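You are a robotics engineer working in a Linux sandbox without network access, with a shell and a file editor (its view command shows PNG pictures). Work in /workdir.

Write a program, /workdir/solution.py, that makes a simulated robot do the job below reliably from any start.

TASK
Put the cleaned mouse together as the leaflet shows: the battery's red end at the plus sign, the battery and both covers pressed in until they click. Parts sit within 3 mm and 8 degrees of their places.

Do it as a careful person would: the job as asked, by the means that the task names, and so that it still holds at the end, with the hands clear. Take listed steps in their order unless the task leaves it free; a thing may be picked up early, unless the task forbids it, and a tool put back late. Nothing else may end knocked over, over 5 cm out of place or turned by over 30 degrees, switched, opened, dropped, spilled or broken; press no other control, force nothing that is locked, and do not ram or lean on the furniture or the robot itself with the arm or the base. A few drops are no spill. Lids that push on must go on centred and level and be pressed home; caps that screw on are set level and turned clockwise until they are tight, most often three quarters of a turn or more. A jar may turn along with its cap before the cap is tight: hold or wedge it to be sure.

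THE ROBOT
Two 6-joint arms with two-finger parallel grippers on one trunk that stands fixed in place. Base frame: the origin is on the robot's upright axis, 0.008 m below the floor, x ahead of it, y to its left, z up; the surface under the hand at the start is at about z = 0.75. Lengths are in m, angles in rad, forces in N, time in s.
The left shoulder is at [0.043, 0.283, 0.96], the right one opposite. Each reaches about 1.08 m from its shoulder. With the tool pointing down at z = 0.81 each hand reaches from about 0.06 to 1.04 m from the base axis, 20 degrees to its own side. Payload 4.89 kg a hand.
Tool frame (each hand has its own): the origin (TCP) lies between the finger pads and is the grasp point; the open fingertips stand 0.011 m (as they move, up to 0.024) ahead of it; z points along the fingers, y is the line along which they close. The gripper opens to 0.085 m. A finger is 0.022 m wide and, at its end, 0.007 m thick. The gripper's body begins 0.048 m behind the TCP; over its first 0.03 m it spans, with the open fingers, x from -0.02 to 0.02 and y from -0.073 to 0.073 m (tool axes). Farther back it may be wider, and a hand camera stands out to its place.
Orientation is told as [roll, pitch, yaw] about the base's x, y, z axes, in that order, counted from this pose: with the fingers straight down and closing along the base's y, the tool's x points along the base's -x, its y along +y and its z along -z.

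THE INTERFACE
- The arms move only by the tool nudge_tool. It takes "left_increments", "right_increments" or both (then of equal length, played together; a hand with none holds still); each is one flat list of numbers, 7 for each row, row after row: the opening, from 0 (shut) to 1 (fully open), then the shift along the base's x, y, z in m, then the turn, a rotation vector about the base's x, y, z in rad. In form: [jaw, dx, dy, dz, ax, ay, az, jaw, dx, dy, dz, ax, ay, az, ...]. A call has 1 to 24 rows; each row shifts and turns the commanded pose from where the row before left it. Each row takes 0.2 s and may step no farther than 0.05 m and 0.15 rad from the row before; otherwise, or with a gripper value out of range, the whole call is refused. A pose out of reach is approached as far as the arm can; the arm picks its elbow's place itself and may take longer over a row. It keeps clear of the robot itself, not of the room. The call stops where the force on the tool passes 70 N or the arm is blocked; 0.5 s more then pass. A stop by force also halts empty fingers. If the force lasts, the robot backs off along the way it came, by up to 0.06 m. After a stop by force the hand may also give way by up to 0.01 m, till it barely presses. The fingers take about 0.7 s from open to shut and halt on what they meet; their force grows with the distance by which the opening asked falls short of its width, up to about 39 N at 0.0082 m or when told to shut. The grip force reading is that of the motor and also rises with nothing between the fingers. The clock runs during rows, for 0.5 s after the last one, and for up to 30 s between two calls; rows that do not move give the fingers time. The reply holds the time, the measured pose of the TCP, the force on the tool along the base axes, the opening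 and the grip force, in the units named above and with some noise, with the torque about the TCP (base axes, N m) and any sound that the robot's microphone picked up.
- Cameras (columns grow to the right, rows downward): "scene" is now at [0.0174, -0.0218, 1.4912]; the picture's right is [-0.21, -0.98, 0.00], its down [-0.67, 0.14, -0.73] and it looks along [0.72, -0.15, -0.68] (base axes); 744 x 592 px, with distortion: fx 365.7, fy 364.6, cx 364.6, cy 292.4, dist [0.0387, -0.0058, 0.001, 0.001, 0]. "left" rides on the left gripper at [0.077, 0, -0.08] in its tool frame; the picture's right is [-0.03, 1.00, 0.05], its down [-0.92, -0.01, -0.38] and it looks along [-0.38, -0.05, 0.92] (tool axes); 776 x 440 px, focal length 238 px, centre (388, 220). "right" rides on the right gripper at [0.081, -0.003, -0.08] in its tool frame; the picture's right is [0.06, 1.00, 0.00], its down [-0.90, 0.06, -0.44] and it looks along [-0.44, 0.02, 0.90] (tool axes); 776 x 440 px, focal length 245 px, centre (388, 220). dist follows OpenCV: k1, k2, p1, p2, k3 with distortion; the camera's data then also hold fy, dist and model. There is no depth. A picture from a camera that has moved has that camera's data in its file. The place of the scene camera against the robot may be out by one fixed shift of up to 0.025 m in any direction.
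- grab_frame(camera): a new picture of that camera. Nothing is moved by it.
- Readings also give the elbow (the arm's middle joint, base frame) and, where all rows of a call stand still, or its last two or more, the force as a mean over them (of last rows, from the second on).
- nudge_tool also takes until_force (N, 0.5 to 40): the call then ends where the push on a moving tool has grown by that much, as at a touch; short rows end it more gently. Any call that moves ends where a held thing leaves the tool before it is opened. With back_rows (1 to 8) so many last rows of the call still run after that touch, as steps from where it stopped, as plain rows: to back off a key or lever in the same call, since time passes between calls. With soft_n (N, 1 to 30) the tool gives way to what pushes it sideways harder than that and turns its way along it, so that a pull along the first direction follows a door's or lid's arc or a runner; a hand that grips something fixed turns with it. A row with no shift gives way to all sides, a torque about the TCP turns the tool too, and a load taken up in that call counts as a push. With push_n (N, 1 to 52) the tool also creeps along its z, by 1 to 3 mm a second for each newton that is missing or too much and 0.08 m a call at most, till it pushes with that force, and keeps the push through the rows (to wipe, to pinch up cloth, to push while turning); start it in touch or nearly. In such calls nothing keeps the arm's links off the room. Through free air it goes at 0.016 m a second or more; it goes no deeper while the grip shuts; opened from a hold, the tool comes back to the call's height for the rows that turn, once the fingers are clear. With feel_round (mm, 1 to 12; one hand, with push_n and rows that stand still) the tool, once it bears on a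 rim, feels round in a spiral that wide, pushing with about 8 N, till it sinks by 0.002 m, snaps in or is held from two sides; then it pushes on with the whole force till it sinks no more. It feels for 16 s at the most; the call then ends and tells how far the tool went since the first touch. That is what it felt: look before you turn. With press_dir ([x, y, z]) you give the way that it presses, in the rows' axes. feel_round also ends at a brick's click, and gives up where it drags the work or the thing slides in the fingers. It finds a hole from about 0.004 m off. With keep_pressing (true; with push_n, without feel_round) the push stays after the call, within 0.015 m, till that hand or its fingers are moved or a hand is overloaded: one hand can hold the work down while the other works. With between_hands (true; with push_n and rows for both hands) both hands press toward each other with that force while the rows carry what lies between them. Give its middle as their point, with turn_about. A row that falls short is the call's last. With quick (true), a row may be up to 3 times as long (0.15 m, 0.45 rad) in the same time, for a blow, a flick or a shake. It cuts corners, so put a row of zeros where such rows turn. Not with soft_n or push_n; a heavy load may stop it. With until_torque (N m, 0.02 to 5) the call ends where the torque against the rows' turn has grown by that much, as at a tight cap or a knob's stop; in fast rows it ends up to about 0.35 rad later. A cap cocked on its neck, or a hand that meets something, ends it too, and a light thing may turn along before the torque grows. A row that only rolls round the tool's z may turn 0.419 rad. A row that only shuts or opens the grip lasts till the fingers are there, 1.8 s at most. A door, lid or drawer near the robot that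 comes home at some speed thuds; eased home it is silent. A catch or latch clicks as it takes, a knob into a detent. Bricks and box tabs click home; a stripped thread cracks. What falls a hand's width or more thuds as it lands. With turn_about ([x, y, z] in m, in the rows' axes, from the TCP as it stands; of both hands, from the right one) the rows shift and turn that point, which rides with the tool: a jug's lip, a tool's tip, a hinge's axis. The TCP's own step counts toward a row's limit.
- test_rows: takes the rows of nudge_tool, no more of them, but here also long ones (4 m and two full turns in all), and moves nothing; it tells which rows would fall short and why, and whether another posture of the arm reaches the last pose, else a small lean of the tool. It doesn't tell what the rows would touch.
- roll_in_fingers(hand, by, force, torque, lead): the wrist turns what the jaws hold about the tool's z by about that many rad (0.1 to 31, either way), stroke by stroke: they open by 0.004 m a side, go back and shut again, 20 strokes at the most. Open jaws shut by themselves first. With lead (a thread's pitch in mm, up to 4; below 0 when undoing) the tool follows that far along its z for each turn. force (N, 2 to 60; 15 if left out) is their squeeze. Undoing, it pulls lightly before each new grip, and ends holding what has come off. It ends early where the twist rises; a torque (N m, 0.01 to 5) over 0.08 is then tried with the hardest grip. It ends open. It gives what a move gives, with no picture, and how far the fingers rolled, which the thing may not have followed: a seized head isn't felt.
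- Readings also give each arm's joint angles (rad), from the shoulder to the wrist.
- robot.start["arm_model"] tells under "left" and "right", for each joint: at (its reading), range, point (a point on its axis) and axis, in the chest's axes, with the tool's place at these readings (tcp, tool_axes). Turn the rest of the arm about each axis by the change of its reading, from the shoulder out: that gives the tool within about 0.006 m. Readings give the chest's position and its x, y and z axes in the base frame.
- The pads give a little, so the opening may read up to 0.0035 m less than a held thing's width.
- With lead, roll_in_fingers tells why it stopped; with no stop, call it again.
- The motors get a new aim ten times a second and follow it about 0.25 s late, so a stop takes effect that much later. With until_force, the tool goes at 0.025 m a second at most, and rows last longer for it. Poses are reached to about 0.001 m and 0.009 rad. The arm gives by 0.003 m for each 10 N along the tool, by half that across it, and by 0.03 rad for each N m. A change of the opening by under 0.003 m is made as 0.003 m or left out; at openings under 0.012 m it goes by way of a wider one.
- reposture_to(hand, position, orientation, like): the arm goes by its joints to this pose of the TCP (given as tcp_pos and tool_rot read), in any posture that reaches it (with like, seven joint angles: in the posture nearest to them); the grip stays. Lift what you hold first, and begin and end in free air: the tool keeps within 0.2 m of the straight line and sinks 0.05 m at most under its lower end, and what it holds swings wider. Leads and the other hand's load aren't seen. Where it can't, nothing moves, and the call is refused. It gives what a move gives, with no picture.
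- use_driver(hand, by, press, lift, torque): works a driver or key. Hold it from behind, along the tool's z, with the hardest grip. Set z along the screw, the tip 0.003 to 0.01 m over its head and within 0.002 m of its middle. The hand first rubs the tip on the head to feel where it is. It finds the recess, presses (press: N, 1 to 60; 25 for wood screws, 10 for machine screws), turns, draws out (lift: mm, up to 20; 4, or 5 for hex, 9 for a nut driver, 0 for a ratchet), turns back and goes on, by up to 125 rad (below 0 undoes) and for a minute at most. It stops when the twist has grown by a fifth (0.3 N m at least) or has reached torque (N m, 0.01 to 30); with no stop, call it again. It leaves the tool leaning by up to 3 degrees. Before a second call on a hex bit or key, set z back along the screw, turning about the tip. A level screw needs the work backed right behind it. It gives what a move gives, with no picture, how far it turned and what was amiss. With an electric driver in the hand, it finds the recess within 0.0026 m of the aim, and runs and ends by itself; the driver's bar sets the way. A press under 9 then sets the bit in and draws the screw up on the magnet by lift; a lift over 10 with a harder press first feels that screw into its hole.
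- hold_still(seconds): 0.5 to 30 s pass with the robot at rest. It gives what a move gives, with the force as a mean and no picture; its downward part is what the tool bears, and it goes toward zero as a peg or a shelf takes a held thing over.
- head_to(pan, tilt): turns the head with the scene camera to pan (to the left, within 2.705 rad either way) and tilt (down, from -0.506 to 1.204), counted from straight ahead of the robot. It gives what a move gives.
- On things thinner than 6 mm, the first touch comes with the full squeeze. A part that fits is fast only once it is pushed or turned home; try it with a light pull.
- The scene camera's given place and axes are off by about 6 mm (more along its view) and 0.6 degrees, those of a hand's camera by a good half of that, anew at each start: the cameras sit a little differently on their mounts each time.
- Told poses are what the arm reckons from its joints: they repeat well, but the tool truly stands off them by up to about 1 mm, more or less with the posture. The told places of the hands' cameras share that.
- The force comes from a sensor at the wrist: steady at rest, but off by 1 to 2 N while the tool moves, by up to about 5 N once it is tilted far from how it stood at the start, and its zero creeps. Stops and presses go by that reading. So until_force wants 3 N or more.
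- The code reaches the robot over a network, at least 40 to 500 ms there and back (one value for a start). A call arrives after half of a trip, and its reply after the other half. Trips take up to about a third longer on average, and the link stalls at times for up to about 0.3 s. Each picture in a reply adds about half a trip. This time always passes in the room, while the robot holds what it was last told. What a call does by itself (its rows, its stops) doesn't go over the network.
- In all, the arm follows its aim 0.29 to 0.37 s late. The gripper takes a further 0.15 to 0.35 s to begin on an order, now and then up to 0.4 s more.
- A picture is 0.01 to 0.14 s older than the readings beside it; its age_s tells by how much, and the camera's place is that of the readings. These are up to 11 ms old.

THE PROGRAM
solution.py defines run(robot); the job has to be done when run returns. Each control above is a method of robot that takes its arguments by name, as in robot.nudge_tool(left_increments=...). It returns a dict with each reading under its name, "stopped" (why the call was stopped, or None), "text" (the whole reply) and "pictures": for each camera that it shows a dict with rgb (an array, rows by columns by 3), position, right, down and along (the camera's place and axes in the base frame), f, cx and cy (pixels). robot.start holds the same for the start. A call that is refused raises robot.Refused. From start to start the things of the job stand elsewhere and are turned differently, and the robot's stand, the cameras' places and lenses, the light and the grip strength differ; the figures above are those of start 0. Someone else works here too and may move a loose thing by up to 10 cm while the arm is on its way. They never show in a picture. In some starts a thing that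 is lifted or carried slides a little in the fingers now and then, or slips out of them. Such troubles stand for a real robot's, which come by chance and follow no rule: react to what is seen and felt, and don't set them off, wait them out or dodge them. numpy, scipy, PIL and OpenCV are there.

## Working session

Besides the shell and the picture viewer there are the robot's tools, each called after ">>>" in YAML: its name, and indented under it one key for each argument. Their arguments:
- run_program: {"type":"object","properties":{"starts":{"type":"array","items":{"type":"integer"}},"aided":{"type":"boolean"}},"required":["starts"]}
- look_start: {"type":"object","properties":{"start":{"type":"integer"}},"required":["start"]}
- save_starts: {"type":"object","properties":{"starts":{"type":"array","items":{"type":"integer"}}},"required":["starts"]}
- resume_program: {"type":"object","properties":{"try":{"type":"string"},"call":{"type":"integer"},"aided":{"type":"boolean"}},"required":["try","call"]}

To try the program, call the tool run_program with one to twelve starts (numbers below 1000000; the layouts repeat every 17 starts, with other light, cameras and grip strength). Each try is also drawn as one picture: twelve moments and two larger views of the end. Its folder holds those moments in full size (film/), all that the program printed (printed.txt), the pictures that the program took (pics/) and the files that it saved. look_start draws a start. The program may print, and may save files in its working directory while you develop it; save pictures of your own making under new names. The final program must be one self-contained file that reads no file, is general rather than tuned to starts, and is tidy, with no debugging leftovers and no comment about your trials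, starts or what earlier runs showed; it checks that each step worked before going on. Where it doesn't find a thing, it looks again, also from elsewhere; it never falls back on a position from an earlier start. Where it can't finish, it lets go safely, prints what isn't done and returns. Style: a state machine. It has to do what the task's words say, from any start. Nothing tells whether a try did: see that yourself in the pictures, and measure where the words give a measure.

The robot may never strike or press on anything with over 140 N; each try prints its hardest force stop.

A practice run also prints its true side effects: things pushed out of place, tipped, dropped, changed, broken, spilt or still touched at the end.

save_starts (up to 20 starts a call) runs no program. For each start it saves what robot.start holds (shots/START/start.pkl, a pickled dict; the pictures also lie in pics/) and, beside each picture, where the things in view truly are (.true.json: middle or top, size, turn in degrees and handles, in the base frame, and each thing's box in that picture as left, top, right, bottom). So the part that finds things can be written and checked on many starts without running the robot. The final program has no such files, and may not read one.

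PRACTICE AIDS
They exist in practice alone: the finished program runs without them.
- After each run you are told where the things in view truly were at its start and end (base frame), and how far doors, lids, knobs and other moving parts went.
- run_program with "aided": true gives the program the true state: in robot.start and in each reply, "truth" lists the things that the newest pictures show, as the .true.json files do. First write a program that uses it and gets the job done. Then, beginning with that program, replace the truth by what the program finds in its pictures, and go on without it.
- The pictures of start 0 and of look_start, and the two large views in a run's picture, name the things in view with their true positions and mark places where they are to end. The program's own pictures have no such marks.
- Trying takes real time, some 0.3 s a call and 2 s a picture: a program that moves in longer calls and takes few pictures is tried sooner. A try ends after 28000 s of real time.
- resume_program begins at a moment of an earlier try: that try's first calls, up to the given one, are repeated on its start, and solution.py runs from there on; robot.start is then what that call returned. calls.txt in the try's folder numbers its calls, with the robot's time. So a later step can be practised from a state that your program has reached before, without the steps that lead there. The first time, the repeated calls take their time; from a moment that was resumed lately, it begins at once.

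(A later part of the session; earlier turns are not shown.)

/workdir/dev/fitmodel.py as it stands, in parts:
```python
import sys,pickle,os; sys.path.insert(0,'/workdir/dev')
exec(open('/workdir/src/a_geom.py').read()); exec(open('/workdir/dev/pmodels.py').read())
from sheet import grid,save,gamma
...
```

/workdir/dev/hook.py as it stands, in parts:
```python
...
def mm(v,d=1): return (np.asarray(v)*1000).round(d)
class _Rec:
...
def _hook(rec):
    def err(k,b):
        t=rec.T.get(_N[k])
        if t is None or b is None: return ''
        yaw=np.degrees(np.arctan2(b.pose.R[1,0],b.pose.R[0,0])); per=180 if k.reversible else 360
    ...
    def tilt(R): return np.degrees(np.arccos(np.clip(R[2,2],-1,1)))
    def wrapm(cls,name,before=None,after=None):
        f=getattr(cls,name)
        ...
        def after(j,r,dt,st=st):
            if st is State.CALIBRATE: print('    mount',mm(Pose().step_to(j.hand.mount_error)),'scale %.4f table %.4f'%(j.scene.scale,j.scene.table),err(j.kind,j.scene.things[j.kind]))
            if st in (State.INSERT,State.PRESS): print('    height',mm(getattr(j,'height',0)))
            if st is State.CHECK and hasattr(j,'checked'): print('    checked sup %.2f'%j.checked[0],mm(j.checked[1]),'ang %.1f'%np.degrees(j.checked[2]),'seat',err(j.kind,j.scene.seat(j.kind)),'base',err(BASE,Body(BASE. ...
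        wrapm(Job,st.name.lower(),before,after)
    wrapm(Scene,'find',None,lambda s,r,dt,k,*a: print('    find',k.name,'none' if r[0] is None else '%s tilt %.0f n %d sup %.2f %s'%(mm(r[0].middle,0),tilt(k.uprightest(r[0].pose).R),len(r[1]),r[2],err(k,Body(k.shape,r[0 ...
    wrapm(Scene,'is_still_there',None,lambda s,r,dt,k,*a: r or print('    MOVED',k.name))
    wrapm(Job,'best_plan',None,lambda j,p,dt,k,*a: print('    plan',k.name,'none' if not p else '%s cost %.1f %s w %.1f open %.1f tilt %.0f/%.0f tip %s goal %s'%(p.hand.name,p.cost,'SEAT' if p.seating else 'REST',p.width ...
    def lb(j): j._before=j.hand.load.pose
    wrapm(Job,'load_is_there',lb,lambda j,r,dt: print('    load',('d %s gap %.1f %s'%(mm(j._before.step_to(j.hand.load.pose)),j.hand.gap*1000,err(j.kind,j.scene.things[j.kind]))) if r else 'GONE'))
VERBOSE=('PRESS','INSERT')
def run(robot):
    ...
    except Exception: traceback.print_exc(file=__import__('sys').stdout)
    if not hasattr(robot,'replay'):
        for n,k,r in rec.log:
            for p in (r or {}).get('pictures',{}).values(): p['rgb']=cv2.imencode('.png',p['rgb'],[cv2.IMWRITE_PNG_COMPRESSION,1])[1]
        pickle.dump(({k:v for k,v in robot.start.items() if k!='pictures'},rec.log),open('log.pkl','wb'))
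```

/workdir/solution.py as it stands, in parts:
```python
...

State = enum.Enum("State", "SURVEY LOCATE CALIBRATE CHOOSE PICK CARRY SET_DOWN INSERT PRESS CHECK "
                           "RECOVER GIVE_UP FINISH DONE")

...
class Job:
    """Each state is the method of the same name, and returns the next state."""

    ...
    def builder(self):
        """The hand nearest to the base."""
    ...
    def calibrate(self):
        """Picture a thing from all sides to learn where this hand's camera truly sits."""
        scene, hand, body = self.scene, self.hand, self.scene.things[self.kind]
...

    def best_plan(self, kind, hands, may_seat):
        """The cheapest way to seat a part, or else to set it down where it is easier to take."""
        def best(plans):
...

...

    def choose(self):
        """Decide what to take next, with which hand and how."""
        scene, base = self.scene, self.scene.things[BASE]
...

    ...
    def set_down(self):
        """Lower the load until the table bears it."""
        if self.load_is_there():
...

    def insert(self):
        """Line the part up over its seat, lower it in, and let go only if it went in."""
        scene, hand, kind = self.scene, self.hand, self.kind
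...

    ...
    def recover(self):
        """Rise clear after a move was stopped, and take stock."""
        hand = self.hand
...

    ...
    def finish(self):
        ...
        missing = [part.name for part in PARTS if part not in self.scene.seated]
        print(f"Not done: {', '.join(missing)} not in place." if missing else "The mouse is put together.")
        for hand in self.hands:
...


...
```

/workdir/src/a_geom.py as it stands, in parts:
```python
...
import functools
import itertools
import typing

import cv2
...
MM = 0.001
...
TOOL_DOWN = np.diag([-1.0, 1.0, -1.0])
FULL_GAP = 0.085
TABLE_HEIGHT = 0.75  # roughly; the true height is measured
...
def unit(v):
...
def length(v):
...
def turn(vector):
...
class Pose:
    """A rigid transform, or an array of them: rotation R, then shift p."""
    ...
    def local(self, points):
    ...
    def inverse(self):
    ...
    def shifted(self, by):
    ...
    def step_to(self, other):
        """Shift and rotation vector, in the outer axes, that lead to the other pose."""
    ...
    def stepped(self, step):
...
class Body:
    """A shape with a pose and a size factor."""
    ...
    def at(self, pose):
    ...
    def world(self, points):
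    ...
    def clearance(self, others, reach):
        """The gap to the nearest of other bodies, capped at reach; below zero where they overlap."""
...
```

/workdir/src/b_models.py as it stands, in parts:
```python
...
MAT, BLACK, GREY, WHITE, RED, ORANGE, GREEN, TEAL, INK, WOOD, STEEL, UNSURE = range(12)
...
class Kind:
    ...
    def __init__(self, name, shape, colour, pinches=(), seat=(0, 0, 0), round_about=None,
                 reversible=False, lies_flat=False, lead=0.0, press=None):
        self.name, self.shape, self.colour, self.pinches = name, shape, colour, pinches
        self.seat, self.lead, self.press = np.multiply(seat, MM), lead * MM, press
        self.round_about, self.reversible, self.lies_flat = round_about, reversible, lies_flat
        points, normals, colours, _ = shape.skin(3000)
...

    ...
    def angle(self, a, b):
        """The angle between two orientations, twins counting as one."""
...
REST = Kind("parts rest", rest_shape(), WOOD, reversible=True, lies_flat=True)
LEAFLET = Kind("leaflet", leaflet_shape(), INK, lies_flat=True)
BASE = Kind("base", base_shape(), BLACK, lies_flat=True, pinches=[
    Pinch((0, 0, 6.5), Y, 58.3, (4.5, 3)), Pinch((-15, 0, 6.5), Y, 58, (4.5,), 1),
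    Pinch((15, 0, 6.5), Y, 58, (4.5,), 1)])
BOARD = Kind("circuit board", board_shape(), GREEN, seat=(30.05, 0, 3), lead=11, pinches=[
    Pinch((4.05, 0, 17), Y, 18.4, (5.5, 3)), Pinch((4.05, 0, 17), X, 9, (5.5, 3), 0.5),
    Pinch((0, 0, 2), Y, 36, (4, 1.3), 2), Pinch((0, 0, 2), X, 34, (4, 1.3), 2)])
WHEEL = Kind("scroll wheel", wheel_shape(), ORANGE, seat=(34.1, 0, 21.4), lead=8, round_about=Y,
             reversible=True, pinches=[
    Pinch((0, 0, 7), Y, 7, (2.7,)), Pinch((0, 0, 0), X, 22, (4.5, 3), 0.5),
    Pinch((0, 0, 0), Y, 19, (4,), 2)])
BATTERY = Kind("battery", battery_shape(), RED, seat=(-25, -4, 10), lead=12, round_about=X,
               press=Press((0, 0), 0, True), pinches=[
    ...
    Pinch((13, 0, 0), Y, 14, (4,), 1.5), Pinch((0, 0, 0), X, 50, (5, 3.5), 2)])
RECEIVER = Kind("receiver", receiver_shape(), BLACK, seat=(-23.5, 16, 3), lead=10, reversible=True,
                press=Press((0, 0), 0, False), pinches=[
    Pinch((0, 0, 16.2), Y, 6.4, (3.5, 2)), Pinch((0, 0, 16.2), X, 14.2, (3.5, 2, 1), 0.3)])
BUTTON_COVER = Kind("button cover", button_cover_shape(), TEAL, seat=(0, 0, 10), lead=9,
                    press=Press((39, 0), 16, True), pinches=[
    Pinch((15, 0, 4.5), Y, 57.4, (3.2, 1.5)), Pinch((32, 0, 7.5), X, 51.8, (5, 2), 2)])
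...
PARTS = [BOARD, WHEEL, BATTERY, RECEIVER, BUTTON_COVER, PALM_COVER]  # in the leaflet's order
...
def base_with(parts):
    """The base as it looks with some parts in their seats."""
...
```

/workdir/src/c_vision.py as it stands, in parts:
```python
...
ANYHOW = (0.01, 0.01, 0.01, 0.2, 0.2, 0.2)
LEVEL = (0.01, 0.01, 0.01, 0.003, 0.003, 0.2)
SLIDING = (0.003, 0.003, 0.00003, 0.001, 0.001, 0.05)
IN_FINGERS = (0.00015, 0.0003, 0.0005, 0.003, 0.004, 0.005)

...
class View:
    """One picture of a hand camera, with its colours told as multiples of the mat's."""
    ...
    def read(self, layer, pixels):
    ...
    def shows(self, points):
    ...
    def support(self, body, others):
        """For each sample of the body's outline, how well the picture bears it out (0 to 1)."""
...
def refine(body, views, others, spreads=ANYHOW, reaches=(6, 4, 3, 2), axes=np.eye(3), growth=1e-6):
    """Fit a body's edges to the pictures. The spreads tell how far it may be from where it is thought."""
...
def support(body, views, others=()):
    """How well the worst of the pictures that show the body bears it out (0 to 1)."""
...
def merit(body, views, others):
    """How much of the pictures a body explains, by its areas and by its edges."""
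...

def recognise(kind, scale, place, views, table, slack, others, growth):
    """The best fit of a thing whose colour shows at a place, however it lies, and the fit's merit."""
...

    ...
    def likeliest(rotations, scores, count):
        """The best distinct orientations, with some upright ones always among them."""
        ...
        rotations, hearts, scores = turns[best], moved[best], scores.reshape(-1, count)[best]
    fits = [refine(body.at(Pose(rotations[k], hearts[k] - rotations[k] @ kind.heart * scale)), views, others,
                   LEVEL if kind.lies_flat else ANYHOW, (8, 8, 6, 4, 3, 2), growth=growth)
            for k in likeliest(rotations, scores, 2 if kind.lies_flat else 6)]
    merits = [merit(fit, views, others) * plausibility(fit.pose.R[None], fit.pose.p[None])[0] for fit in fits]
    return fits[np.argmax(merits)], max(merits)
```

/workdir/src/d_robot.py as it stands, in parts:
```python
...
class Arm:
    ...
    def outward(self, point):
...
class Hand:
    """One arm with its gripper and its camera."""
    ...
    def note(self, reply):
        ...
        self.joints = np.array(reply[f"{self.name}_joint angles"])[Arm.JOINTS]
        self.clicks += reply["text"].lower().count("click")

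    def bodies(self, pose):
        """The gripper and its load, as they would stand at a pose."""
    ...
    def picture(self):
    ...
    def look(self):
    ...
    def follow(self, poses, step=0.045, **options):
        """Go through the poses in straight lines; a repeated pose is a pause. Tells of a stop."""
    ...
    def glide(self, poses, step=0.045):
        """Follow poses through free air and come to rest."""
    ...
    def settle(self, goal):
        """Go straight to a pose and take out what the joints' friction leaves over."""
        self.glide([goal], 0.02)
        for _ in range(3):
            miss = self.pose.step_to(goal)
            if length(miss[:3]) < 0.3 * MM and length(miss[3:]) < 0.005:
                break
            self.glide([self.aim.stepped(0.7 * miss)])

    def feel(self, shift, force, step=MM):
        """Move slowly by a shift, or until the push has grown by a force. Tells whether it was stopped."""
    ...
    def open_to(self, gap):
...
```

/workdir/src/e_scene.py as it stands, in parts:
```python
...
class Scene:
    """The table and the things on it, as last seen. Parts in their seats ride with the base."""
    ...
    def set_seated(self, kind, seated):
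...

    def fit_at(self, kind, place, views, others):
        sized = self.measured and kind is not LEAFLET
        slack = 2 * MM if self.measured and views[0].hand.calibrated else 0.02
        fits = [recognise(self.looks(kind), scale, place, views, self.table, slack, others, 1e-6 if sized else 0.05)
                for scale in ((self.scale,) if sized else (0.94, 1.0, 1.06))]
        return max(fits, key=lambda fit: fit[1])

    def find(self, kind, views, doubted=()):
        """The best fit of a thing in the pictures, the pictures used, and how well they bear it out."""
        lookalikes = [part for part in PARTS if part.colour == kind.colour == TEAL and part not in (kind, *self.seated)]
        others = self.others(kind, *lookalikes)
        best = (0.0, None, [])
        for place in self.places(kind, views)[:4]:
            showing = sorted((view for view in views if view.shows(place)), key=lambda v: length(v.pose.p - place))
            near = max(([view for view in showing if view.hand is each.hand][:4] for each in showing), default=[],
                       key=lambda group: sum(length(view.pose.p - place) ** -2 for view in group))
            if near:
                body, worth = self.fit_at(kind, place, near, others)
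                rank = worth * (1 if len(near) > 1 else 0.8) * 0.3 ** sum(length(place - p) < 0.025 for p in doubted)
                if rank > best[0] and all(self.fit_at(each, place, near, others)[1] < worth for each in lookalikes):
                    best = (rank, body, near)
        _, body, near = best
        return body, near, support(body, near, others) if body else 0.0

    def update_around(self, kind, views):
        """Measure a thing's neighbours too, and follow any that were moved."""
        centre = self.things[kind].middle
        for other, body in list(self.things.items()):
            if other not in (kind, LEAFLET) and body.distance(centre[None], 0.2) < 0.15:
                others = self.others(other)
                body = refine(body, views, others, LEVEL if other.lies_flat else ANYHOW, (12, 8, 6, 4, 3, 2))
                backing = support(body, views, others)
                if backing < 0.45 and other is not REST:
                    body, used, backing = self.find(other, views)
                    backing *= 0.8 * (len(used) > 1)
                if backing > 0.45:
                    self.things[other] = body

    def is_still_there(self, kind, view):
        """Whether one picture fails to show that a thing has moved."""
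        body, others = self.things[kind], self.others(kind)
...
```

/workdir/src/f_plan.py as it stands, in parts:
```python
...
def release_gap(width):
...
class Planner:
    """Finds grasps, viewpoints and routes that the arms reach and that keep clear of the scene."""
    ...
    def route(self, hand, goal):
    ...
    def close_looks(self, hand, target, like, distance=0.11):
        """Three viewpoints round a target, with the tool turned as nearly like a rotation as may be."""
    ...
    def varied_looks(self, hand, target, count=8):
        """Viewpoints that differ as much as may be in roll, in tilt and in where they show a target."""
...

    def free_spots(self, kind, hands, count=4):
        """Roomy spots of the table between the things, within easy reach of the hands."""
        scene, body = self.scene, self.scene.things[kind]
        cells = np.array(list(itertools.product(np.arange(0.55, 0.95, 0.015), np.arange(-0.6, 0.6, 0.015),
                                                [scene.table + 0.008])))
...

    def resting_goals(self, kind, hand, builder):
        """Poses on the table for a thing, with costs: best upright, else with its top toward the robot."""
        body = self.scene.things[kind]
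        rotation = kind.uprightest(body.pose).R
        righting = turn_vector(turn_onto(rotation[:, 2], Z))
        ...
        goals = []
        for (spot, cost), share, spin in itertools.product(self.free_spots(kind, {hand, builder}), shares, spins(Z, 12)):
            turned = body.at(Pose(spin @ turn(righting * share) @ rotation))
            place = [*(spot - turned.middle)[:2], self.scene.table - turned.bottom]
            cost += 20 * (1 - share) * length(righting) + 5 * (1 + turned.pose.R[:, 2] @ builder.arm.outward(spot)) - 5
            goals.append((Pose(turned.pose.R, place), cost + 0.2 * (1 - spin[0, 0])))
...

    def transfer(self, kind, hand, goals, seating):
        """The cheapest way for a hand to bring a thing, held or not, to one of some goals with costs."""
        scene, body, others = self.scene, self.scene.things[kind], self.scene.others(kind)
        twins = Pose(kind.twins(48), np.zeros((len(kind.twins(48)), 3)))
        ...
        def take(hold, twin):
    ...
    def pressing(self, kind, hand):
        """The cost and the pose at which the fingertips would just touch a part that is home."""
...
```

```bash
cd /workdir
python3 - <<'EOF'
p='/workdir/src/e_scene.py'; s=open(p).read()
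i=s.index("    def fit_at(")
s=s[:i]+'''    def fit_at(self, kind, place, views, others):
        """The best fit of a thing at a place, and the fit's merit."""
        looks, sized = self.looks(kind), self.measured and kind is not LEAFLET
        slack = 2 * MM if self.measured and views[0].hand.calibrated else 0.02
        known = [body for each, body in self.things.items()
                 if each is kind and length(body.world(looks.heart) - place) < 0.02]
        fits = [recognise(looks, scale, place, views, self.table, slack, others, 1e-6 if sized else 0.05, known)
                for scale in ((self.scale,) if sized else (0.94, 1.0, 1.06))]
        return max(fits, key=lambda fit: fit[1])

    def find(self, kind, views, doubted=()):
        """The best fit of a thing in the pictures, how many show it, and how well they bear it out."""
        lookalikes = [part for part in PARTS if part.colour == kind.colour == TEAL and part not in (kind, *self.seated)]
        others, places = self.others(kind, *lookalikes), self.places(kind, views)[:4]
        if kind in self.things:
            last_seen = self.things[kind].world(self.looks(kind).heart)
            places = [last_seen] * all(length(place - last_seen) > 0.02 for place in places) + places
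        best = (0.0, None, [])
        for place in places:
            showing = sorted((view for view in views if view.shows(place)), key=lambda v: length(v.pose.p - place))
            near = max(([view for view in showing if view.hand is each.hand][:4] for each in showing), default=[],
                       key=lambda group: sum(length(view.pose.p - place) ** -2 for view in group))
            if near:
                body, worth = self.fit_at(kind, place, near, others)
                rank = worth * (1 if len(near) > 1 else 0.7) * 0.3 ** sum(length(place - p) < 0.025 for p in doubted)
                if rank > best[0] and all(self.fit_at(each, place, near, others)[1] < worth for each in lookalikes):
                    best = (rank, body, near)
        _, body, near = best
        return body, len(near), support(body, near, others) if body else 0.0

    def update_around(self, kind, views):
        """Measure a thing's neighbours too, and follow any that were moved."""
        centre = self.things[kind].middle
        for other, known in list(self.things.items()):
            shown = sum(view.shows(known.middle) for view in views)
            if other not in (kind, LEAFLET) and shown > 1 and known.distance(centre[None], 0.2) < 0.15:
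                body, count, backing = self.find(other, views)
                if count > 1 and backing > (0.45 if length(body.middle - known.middle) < 0.015 else 0.6):
                    self.things[other] = body

    def is_still_there(self, kind, view):
        """Whether one picture fails to show that a thing has moved."""
        body, others = self.things[kind], self.others(kind)
        if len(view.support(body, others)) < 15:
            return True
        fit = refine(body, [view], others, SLIDING, (4, 3, 2))
        return support(fit, [view], others) > 0.4 and length(fit.middle - body.middle) < 2 * MM

    def is_in_seat(self, kind, body, height):
        """Whether a part lies squarely in its seat, standing no more than a height above it."""
        seat = self.seat(kind)
        off = body.middle - seat.middle
        return length(off[:2]) < 2 * MM and off[2] < height and kind.angle(body.pose.R, seat.pose.R) < 0.12

    def inspect(self, kind, views):
        """A seated part as the pictures show it, and how well they bear it out."""
        rest = Body(base_with(tuple(part for part in self.seated if part is not kind)).shape,
                    self.things[BASE].pose, self.scale)
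        others = [rest, *self.others(BASE)]
        body = refine(self.seat(kind), views, others, np.multiply(ANYHOW, 0.1), (4, 3, 2))
        return body, support(body, views, others)


'''
open(p,'w').write(s)

p='/workdir/src/c_vision.py'; s=open(p).read()
s=s.replace("def recognise(kind, scale, place, views, table, slack, others, growth):","def recognise(kind, scale, place, views, table, slack, others, growth, guesses):")
i=s.index("    fits = [refine(body.at(Pose(rotations[k]"); j=s.index("    merits = [merit")
s=s[:i]+'''    spreads = LEVEL if kind.lies_flat else ANYHOW
    fits = [refine(body.at(Pose(rotations[k], hearts[k] - rotations[k] @ kind.heart * scale)), views, others,
                   spreads, (8, 8, 6, 4, 3, 2), growth=growth)
            for k in likeliest(rotations, scores, 2 if kind.lies_flat else 6)]
    fits += [refine(guess, views, others, spreads, reaches, growth=growth)
             for guess in guesses for reaches in ((4, 3, 2), (16, 8, 6, 4, 3, 2))]
'''+s[j:]
open(p,'w').write(s)

p='/workdir/src/b_models.py'; s=open(p).read()
s=s.replace("lies_flat=False, lead=0.0, press=None):","lies_flat=False, lead=0.0, proud=1.8, press=None):")
s=s.replace("""        self.seat, self.lead, self.press = np.multiply(seat, MM), lead * MM, press
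""","""        self.seat, self.press = np.multiply(seat, MM), press
        self.lead = lead * MM  # the height over its seat at which it is still free
        self.proud = proud * MM  # the most that it stands over its seat once it has gone in
""")
s=s.replace("lead=12, round_about=X,","lead=13, proud=6.5, round_about=X,").replace("lead=10, reversible=True,","lead=11, proud=4, reversible=True,").replace("lead=9,\n","lead=9, proud=3.5,\n")
open(p,'w').write(s)

p='/workdir/src/d_robot.py'; s=open(p).read()
s=s.replace('''        self.clicks += reply["text"].lower().count("click")
''','''        self.clicks += len(re.findall(r"heard:.*(?:snap|click)", reply["text"]))
''')
s=s.replace('''        for _ in range(3):
            miss = self.pose.step_to(goal)
            if length(miss[:3]) < 0.3 * MM and length(miss[3:]) < 0.005:
                break
            self.glide([self.aim.stepped(0.7 * miss)])''','''        for _ in range(2):
            miss = self.pose.step_to(goal)
            if length(miss[:3]) < 0.6 * MM and length(miss[3:]) < 0.008:
                break
            self.glide([self.aim.stepped(0.7 * miss)])''')
open(p,'w').write(s)
p='/workdir/src/a_geom.py'; s=open(p).read()
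s=s.replace("import itertools\n","import itertools\nimport re\n"); open(p,'w').write(s)

p='/workdir/src/f_plan.py'; s=open(p).read()
s=s.replace("def resting_goals(self, kind, hand, builder):","def resting_goals(self, kind, hands):").replace("self.free_spots(kind, {hand, builder})","self.free_spots(kind, hands)")
s=s.replace("5 * (1 + turned.pose.R[:, 2] @ builder.arm.outward(spot)) - 5","5 * turned.pose.R[:, 2] @ hands[-1].arm.outward(spot)")
open(p,'w').write(s)

p='/workdir/dev/hook.py'; s=open(p).read()
s=s.replace("len(r[1])","r[1]")
i=s.index("            if st in (State.INSERT,State.PRESS)"); j=s.index("        wrapm(Job,st.name")
s=s[:i]+s[j:]
s=s.replace("    def lb(j)","""    wrapm(Scene,'inspect',None,lambda s,r,dt,k,*a: print('    inspect',k.name,'sup %.2f'%r[1],mm((r[0].middle-s.seat(k).middle)@s.seat(k).pose.R),'ang %.1f'%np.degrees(k.angle(r[0].pose.R,s.seat(k).pose.R)),'seat',err(k,s.seat(k))))
    wrapm(Job,'height_over',None,lambda j,r,dt,*a: print('    height',mm(r)))
    def lb(j)""")
s=s.replace("('d %s gap %.1f %s'%(mm(j._before.step_to(j.hand.load.pose)),","('sup %.2f d %s gap %.1f %s'%(j.load_backing,mm(j._before.step_to(j.hand.load.pose)),")
s=s.replace("if not hasattr(robot,'replay'):","if type(robot).__name__!='Replay':").replace("p['rgb']=cv2.imencode('.png',p['rgb'],[cv2.IMWRITE_PNG_COMPRESSION,1])[1]","p['rgb']=None")
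s=s.replace("VERBOSE=('PRESS','INSERT')","VERBOSE=('PRESS',)")
s+="    print(' '*2500)\n"
open(p,'w').write(s)
EOF
cat > src/g_job.py <<'EOF'
# ---------------------------------------------------------------------------------------------
# The state machine
# ---------------------------------------------------------------------------------------------

State = enum.Enum("State", "SURVEY LOCATE CALIBRATE CHOOSE PICK CARRY SET_DOWN INSERT PRESS CHECK "
                           "RECOVER GIVE_UP FINISH DONE")


class Job:
    """Each state is the method of the same name, and returns the next state."""

    MOST_VISITS = collections.defaultdict(lambda: 60, {State.SURVEY: 6, State.CALIBRATE: 5, State.PICK: 12})

    def __init__(self, robot):
        self.robot = robot
        self.hands = [Hand(robot, "left"), Hand(robot, "right")]
        self.scene = Scene()
        self.planner = Planner(self.scene)
        self.hand = self.hands[0]  # the hand at work; the other one is parked
        self.kind = BASE  # the thing being worked on
        self.plan = None
        self.taken_from = None
        self.load_backing = 0.0
        self.misses = 0
        self.presses = 0
        self.clicked = set()
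        self.located = set()  # things measured since the last pick, each with the hand that saw it
        self.overview = []
        self.lost = {LEAFLET, BASE, REST, *PARTS}
        self.doubted = collections.defaultdict(list)
        self.visits = collections.Counter()

    def run(self):
        state = State.SURVEY
        while state is not State.DONE:
            self.visits[state, self.kind] += 1
            if self.visits[state, self.kind] > self.MOST_VISITS[state]:
                state = State.GIVE_UP
            try:
                state = getattr(self, state.name.lower())()
            except (Blocked, self.robot.Refused):
                state = {State.GIVE_UP: State.FINISH, State.FINISH: State.DONE}.get(state, State.RECOVER)

    # ----- steps that several states take

    def nearest_hand(self, kind):
        return min(self.hands, key=lambda hand: hand.arm.distance(self.scene.things[kind].middle))

    def travel(self, goal):
        self.hand.glide(self.planner.route(self.hand, goal))

    def park(self, hand):
        rest = Pose(TOOL_DOWN, (0.5, 0.6 * hand.side, TABLE_HEIGHT + 0.25))
        if length(hand.pose.p - rest.p) > 0.02:
            hand.glide(self.planner.route(hand, rest))

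    def use(self, hand):
        self.park(next(other for other in self.hands if other is not hand))
        self.hand = hand

    def height_over(self, pose):
        return self.hand.pose.p[2] - pose.p[2]

    def look_from(self, poses):
        views = []
        if not self.hand.load:
            self.hand.jaw = FULL_GAP
        for pose in poses:
            self.travel(pose)
            views.append(self.hand.look())
        return views

    def search(self, kinds):
        """Find lost things in the pictures of the last survey."""
        for kind in (kind for kind in kinds if kind in self.lost and self.overview):
            body, _, backing = self.scene.find(kind, self.overview, self.doubted[kind])
            if backing > 0.3:
                sunk = max(self.scene.table - body.bottom, 0) * self.scene.measured
                self.scene.note(kind, body.at(body.pose.shifted(sunk * Z)))
                self.lost.remove(kind)

    def measure(self, kind, like):
        """Measure a thing from close by, following it if it has moved. No pictures mean it is lost."""
        scene, place = self.scene, self.scene.things[kind].middle
        for roll, distance in ((0, 0.11), (0, 0.15), (1.5, 0.11), (-1.5, 0.15)):
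            views = self.look_from(self.planner.close_looks(self.hand, place, turn(roll * Z) @ like, distance))
            body, count, backing = scene.find(kind, views)
            if backing > 0.5 and count > 1 and length(body.middle - place) < 0.03:
                scene.note(kind, body)
                return views
            if backing > 0.35:
                place = body.middle
        self.doubted[kind].append(scene.things[kind].middle)
        self.lost.add(kind)
        return []

    def load_is_there(self):
        """Measure how the load sits in the fingers; if it is gone, expect it on the table below."""
        hand, load = self.hand, self.hand.bodies(self.hand.pose)[1]
        if hand.gap < hand.jaw + 1.2 * MM:
            self.scene.things[self.kind] = load.at(load.pose.shifted(Z * (self.scene.table - load.bottom)))
            hand.load = None
            return False
        view, others = View(hand, hand.picture(), of_load=True), self.scene.others()
        fits = [refine(hand.bodies(view.tool)[1], [view], others, spreads, reaches, view.tool.R)
                for spreads, reaches in ((HELD_FAST, (4, 3, 2)), (SLIPPED, (16, 8, 8, 6, 4, 3, 2)))]
        backings = [support(fit, [view], others) for fit in fits]
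        slipped = int(backings[1] > backings[0] + 0.12)
        hand.load, self.load_backing = load.at(view.tool.inverse() @ fits[slipped].pose), backings[slipped]
        return True

    def withdraw(self):
        """Draw the open fingers back along themselves, slowly at first."""
        poses = [self.hand.aim @ Pose(p=-back * MM * Z) for back in (3, 7, 13, 30)]
        if self.hand.follow(poses):
            self.hand.glide(poses[-1:])

    def let_go(self):
        hand = self.hand
        self.scene.things[self.kind] = hand.bodies(hand.pose)[1]
        hand.load = None
        hand.open_to(release_gap(self.plan.width))
        self.withdraw()

    def lift(self):
        """Lift the load and tell the next state. A part that brings the base along has caught in it."""
        scene, hand, start = self.scene, self.hand, self.hand.pose
        on_base = self.kind.press and hand.bodies(start)[1].clearance([scene.things[BASE]], 2 * MM) < 2 * MM
        hand.glide([start.shifted(0.025 * Z)], 0.007)
        if not self.load_is_there():
            return State.CHOOSE
        if on_base and scene.has_risen(BASE, hand.look(), hand.pose.p - start.p):
            hand.glide([start], 0.005)
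            self.let_go()
            return State.PRESS
        return State.CARRY

    def best_plan(self, kind, hands, may_seat):
        """The cheapest way to seat a part, or else to set it down where it is easier to take."""
        def best(plans):
            return min(filter(None, plans), default=None,
                       key=lambda plan: plan.cost + (plan.hand is not self.hand) + (not plan.hand.calibrated))

        detour = 5.0 * (1 + self.visits[State.SET_DOWN, kind])
        body = self.hand.bodies(self.hand.pose)[1] if self.hand.load else self.scene.things[kind]
        plans = [self.planner.transfer(kind, body, hand, [(self.scene.seat(kind).pose, 0)], True)
                 for hand in hands if may_seat]
        if not any(plan and plan.cost < detour for plan in plans):
            for hand in hands:
                users = self.hands if kind is BASE else [hand, self.nearest_hand(BASE)]
                goals = [(pose, cost + detour) for pose, cost in self.planner.resting_goals(kind, body, users)]
                plans.append(goals and self.planner.transfer(kind, body, hand, goals, False))
        return best(plans)

    def errands(self, loose):
        """What might be taken next, most pressing first, each with whether it may go to its seat."""
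        def near(kinds, body, gap):
            return [kind for kind in kinds if kind not in self.lost and things[kind].clearance([body], gap) < gap]

        things, base = self.scene.things, self.scene.things[BASE]
        awkward = self.nearest_hand(BASE).arm.distance(base.corners).max() > 0.91 or near([REST, LEAFLET], base, 0.02)
        move_base = bool(awkward) and self.visits[State.SET_DOWN, BASE] < 3
        aside = near(loose if move_base else loose[1:], base, 0.02 if loose[0] is BUTTON_COVER else 0.004)
        hemming = [] if loose[0] in self.lost else near([*loose[1:], BASE], things[loose[0]], 0.03)
        return [*((kind, False) for kind in aside + [BASE] * move_base), (loose[0], True),
                *((kind, False) for kind in hemming)]

    # ----- the states

    def survey(self):
        """Picture the whole table with both hands, from other places each time."""
        rounds = self.visits[State.SURVEY, self.kind]
        aside, roll = [(0, 0), (0.1, 0.6), (-0.1, -0.6), (0.2, 0), (-0.05, 1.5), (0.05, -1.5)][rounds - 1]
        rotation = turn(-0.2 * Y) @ turn(roll * Z) @ TOOL_DOWN
        self.overview = []
        for hand in sorted(self.hands, key=lambda hand: hand is self.hand):
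            self.use(hand)
            self.overview += self.look_from(Pose(rotation, (x, (y + aside) * hand.side, TABLE_HEIGHT + 0.23))
                                            for x, y in ((0.7, 0.4), (0.7, 0.08), (0.84, 0.12), (0.84, 0.4)))
        self.search([LEAFLET, BASE])
        if BASE in self.lost or (LEAFLET in self.lost and rounds < 3):
            return State.SURVEY
        if self.scene.measured:
            return State.CHOOSE
        self.scene.table = self.scene.things[BASE].bottom
        self.use(self.nearest_hand(BASE))
        return State.LOCATE

    def locate(self):
        """Measure the thing to be taken, and what stands around it."""
        views = self.measure(self.kind, self.plan.tool.R if self.plan else TOOL_DOWN)
        if not views:
            return State.SURVEY
        if not self.hand.calibrated:
            return State.CALIBRATE
        self.scene.update_around(self.kind, views)
        self.located.add((self.kind, self.hand))
        return State.CHOOSE

    def calibrate(self):
        """Picture a thing from all sides to learn where this hand's camera truly sits."""
        scene, hand, body = self.scene, self.hand, self.scene.things[self.kind]
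        views, others = self.look_from(self.planner.varied_looks(hand, body.middle)), scene.others(self.kind)
        if views:
            spreads = LEVEL if self.kind is BASE else ANYHOW
            body = fit_camera(body, views, others, spreads, 1e-6 if scene.measured else 0.03)
            hand.calibrated = support(body, views, others) > 0.45
        if not hand.calibrated:
            hand.mount_error = Pose()
            return State.LOCATE
        scene.note(self.kind, body)
        if not scene.measured:
            scene.table, scene.scale, scene.measured = body.pose.p[2], body.scale, True
        return State.CHOOSE

    def choose(self):
        """Decide what to take next, with which hand and how."""
        scene = self.scene
        loose = [part for part in PARTS if part not in scene.seated]
        if not loose:
            return State.FINISH
        self.search([REST, *sorted(loose, key=lambda part: -part.patch_area)])
        for self.kind, may_seat in self.errands(loose):
            kind = self.kind
            if self.lost & {kind, BASE}:
                return State.SURVEY
            self.plan = self.best_plan(kind, self.hands, may_seat)
            hand = self.plan.hand if self.plan else self.nearest_hand(kind)
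            if (kind, hand) not in self.located:
                self.use(hand)
                self.overview = []
                return State.LOCATE
            if may_seat and self.presses < 3 and scene.is_in_seat(kind, scene.things[kind], kind.proud):
                return State.PRESS
            if self.plan:
                self.use(hand)
                return State.PICK
        return State.GIVE_UP

    def pick(self):
        """Close in on the thing, making sure that it has not moved, grip it and lift it."""
        scene, hand, plan, kind = self.scene, self.hand, self.plan, self.kind
        self.located.clear()
        hand.jaw = plan.opening
        self.travel(plan.tool @ Pose(p=-0.03 * Z))
        if not scene.is_still_there(kind, hand.look()):
            return State.CHOOSE
        if hand.feel(plan.tool.p - hand.aim.p, 4, 2.5 * MM):
            hand.glide([hand.pose @ Pose(p=-0.7 * MM * Z)])
        if length(hand.pose.p - plan.tool.p) < 2.5 * MM and scene.is_still_there(kind, hand.look()):
            hand.open_to(plan.width - 6 * MM)
            if -4 * MM < hand.gap - plan.width < 2 * MM:
                body = scene.things.pop(kind)
                hand.load = body.at(plan.grasp.inverse().shifted(plan.tool.local(hand.pose.p) * [-1, 0, -1]))
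                self.taken_from, self.misses, self.presses = hand.pose, 0, 0
                return self.lift()
            hand.open_to(plan.opening)
        self.withdraw()
        return State.CHOOSE

    def carry(self):
        """Bring the load over its goal, planned anew for where the base is and how the load is held."""
        hand, plan = self.hand, self.plan
        may_seat = plan.seating and self.misses < 3 and bool(self.measure(BASE, (plan.goal @ plan.grasp).R))
        if may_seat and not self.load_is_there():
            return State.CHOOSE
        better = self.best_plan(self.kind, [hand], may_seat and self.load_backing > 0.3)
        grasp = hand.load.pose.inverse()
        put_back = plan._replace(grasp=grasp, goal=self.taken_from @ hand.load.pose, seating=False)
        plan = self.plan = better._replace(width=plan.width) if better else put_back
        hand.load = hand.load.at(plan.grasp.inverse())
        self.travel((plan.goal @ plan.grasp).shifted(Z * (self.kind.lead * plan.seating + 0.01)))
        return State.INSERT if plan.seating else State.SET_DOWN

    def set_down(self):
        """Lower the load until the table bears it."""
        if self.load_is_there():
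            self.hand.feel(-0.02 * Z, 3.5)
            self.let_go()
        return State.CHOOSE

    def insert(self):
        """Line the part up over its seat, lower it in, and let go only if it went in."""
        scene, hand, kind = self.scene, self.hand, self.kind
        if not self.load_is_there():
            return State.CHOOSE
        if not scene.is_still_there(BASE, hand.look()):
            return State.CARRY
        home = scene.seat(kind).pose @ hand.load.pose.inverse()
        aside = unit(home.R[:, 0] * [1, 1, 0]) * (0, 1.2, -1.2)[self.misses] * MM
        hand.settle(home.shifted(Z * kind.lead + aside))
        self.clicked.discard(kind)
        clicks = hand.clicks
        hand.feel(-Z * (kind.lead + 5 * MM), 5)
        if hand.clicks > clicks:
            self.clicked.add(kind)
        elif self.height_over(home) > kind.proud:
            self.misses += 1
            return self.lift()
        self.let_go()
        return State.PRESS

    def press(self):
        """Push the part home with the fingertips, harder and harder until it clicks."""
        kind = self.kind
        self.presses += 1
        if not kind.press or kind in self.clicked:
            return State.CHECK
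        options = [(*self.planner.pressing(kind, hand), hand) for hand in self.hands]
        _, home, hand = min(options, key=lambda option: option[0] + 2 * (option[2] is not self.hand))
        self.use(hand)
        hand.jaw = kind.press.gap * MM
        self.travel(home.shifted(Z * (kind.proud + 0.008)))
        if hand.calibrated and not self.scene.is_still_there(BASE, hand.look()):
            return State.CHECK
        clicks, unloaded = hand.clicks, hand.force
        touched = hand.feel(-Z * (kind.proud + 0.013), 4)
        for _ in range(10 * touched):
            home_already = hand.clicks > clicks if kind.press.clicks else self.height_over(home) < 1.2 * MM
            if home_already:
                self.clicked.add(kind)
            if home_already or length(hand.force - unloaded) > 50:
                break
            hand.follow([hand.aim.shifted(-4 * MM * Z)] * 2, 2 * MM)
        hand.aim, _ = hand.aim, self.height_over(home)
        if hand.follow([hand.pose], 0.006):
            hand.glide([hand.pose])
        self.withdraw()
        return State.CHECK

    def check(self):
        """See that the part is in its place, and that the earlier ones are still in theirs."""
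        scene, kind = self.scene, self.kind
        self.located.clear()
        scene.set_seated(kind, True)
        views = self.measure(BASE, self.hand.pose.R)
        if not views:
            scene.set_seated(kind, False)
            return State.SURVEY
        for part in (kind, *(part for part in (WHEEL, BOARD) if part in scene.seated[:-1] and kind.colour != TEAL)):
            body, backing = scene.inspect(part, views)
            seen_home = part is RECEIVER or (backing > 0.45 and scene.is_in_seat(part, body, 2 * MM))
            if not seen_home or (part.press and part not in self.clicked):
                scene.set_seated(part, False)
        return State.CHOOSE

    def recover(self):
        """Rise clear after a move was stopped, and take stock."""
        hand = self.hand
        hand.glide([hand.pose.shifted(0.02 * Z)], 0.01)
        self.located.clear()
        if hand.load and self.load_is_there():
            return State.CARRY
        return State.CHOOSE if self.scene.measured else State.SURVEY

    def give_up(self):
        """Put down whatever is still held, where it was taken from."""
        if self.hand.load:
            self.travel(self.taken_from.shifted(0.01 * Z))
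            self.set_down()
        return State.FINISH

    def finish(self):
        """Tell how things stand and take both hands clear."""
        missing = [part.name for part in PARTS if part not in self.scene.seated]
        print(f"Not done: {', '.join(missing)} not in place." if missing else "The mouse is put together.")
        for hand in self.hands:
            self.park(hand)
        return State.DONE


def run(robot):
    Job(robot).run()
EOF
python3 - <<'EOF'
p='/workdir/src/f_plan.py'; s=open(p).read()
s=s.replace('''def free_spots(self, kind, hands, count=4):''','''def free_spots(self, kind, body, hands, count=4):''').replace("        scene, body = self.scene, self.scene.things[kind]\n","        scene = self.scene\n")
s=s.replace("def resting_goals(self, kind, hands):","def resting_goals(self, kind, body, hands):").replace("        body = self.scene.things[kind]\n","").replace("self.free_spots(kind, hands)","self.free_spots(kind, body, hands)")
s=s.replace("def transfer(self, kind, hand, goals, seating):","def transfer(self, kind, body, hand, goals, seating):").replace("scene, body, others = self.scene, self.scene.things[kind], self.scene.others(kind)","scene, others = self.scene, self.scene.others(kind)")
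open(p,'w').write(s)
p='/workdir/src/c_vision.py'; s=open(p).read()
s=s.replace("IN_FINGERS = (0.00015, 0.0003, 0.0005, 0.003, 0.004, 0.005)","HELD_FAST = (0.00015, 0.0003, 0.0005, 0.003, 0.004, 0.005)\nSLIPPED = (0.0015, 0.0003, 0.005, 0.003, 0.2, 0.005)")
open(p,'w').write(s)
p='/workdir/src/e_scene.py'; s=open(p).read()
s=s.replace('''    def is_in_seat(''','''    def has_risen(self, kind, view, shift):
        """Whether a picture shows a thing shifted by so much rather than where it was."""
        body, others = self.things[kind], self.others(kind)
        stayed, risen = (support(refine(guess, [view], others, SLIDING, (4, 3, 2)), [view], others)
                         for guess in (body, body.at(body.pose.shifted(shift))))
        return risen > max(stayed, 0.3)

    def is_in_seat(''')
open(p,'w').write(s)
EOF
./build.sh dev
```

```text
1787 solution.py
```

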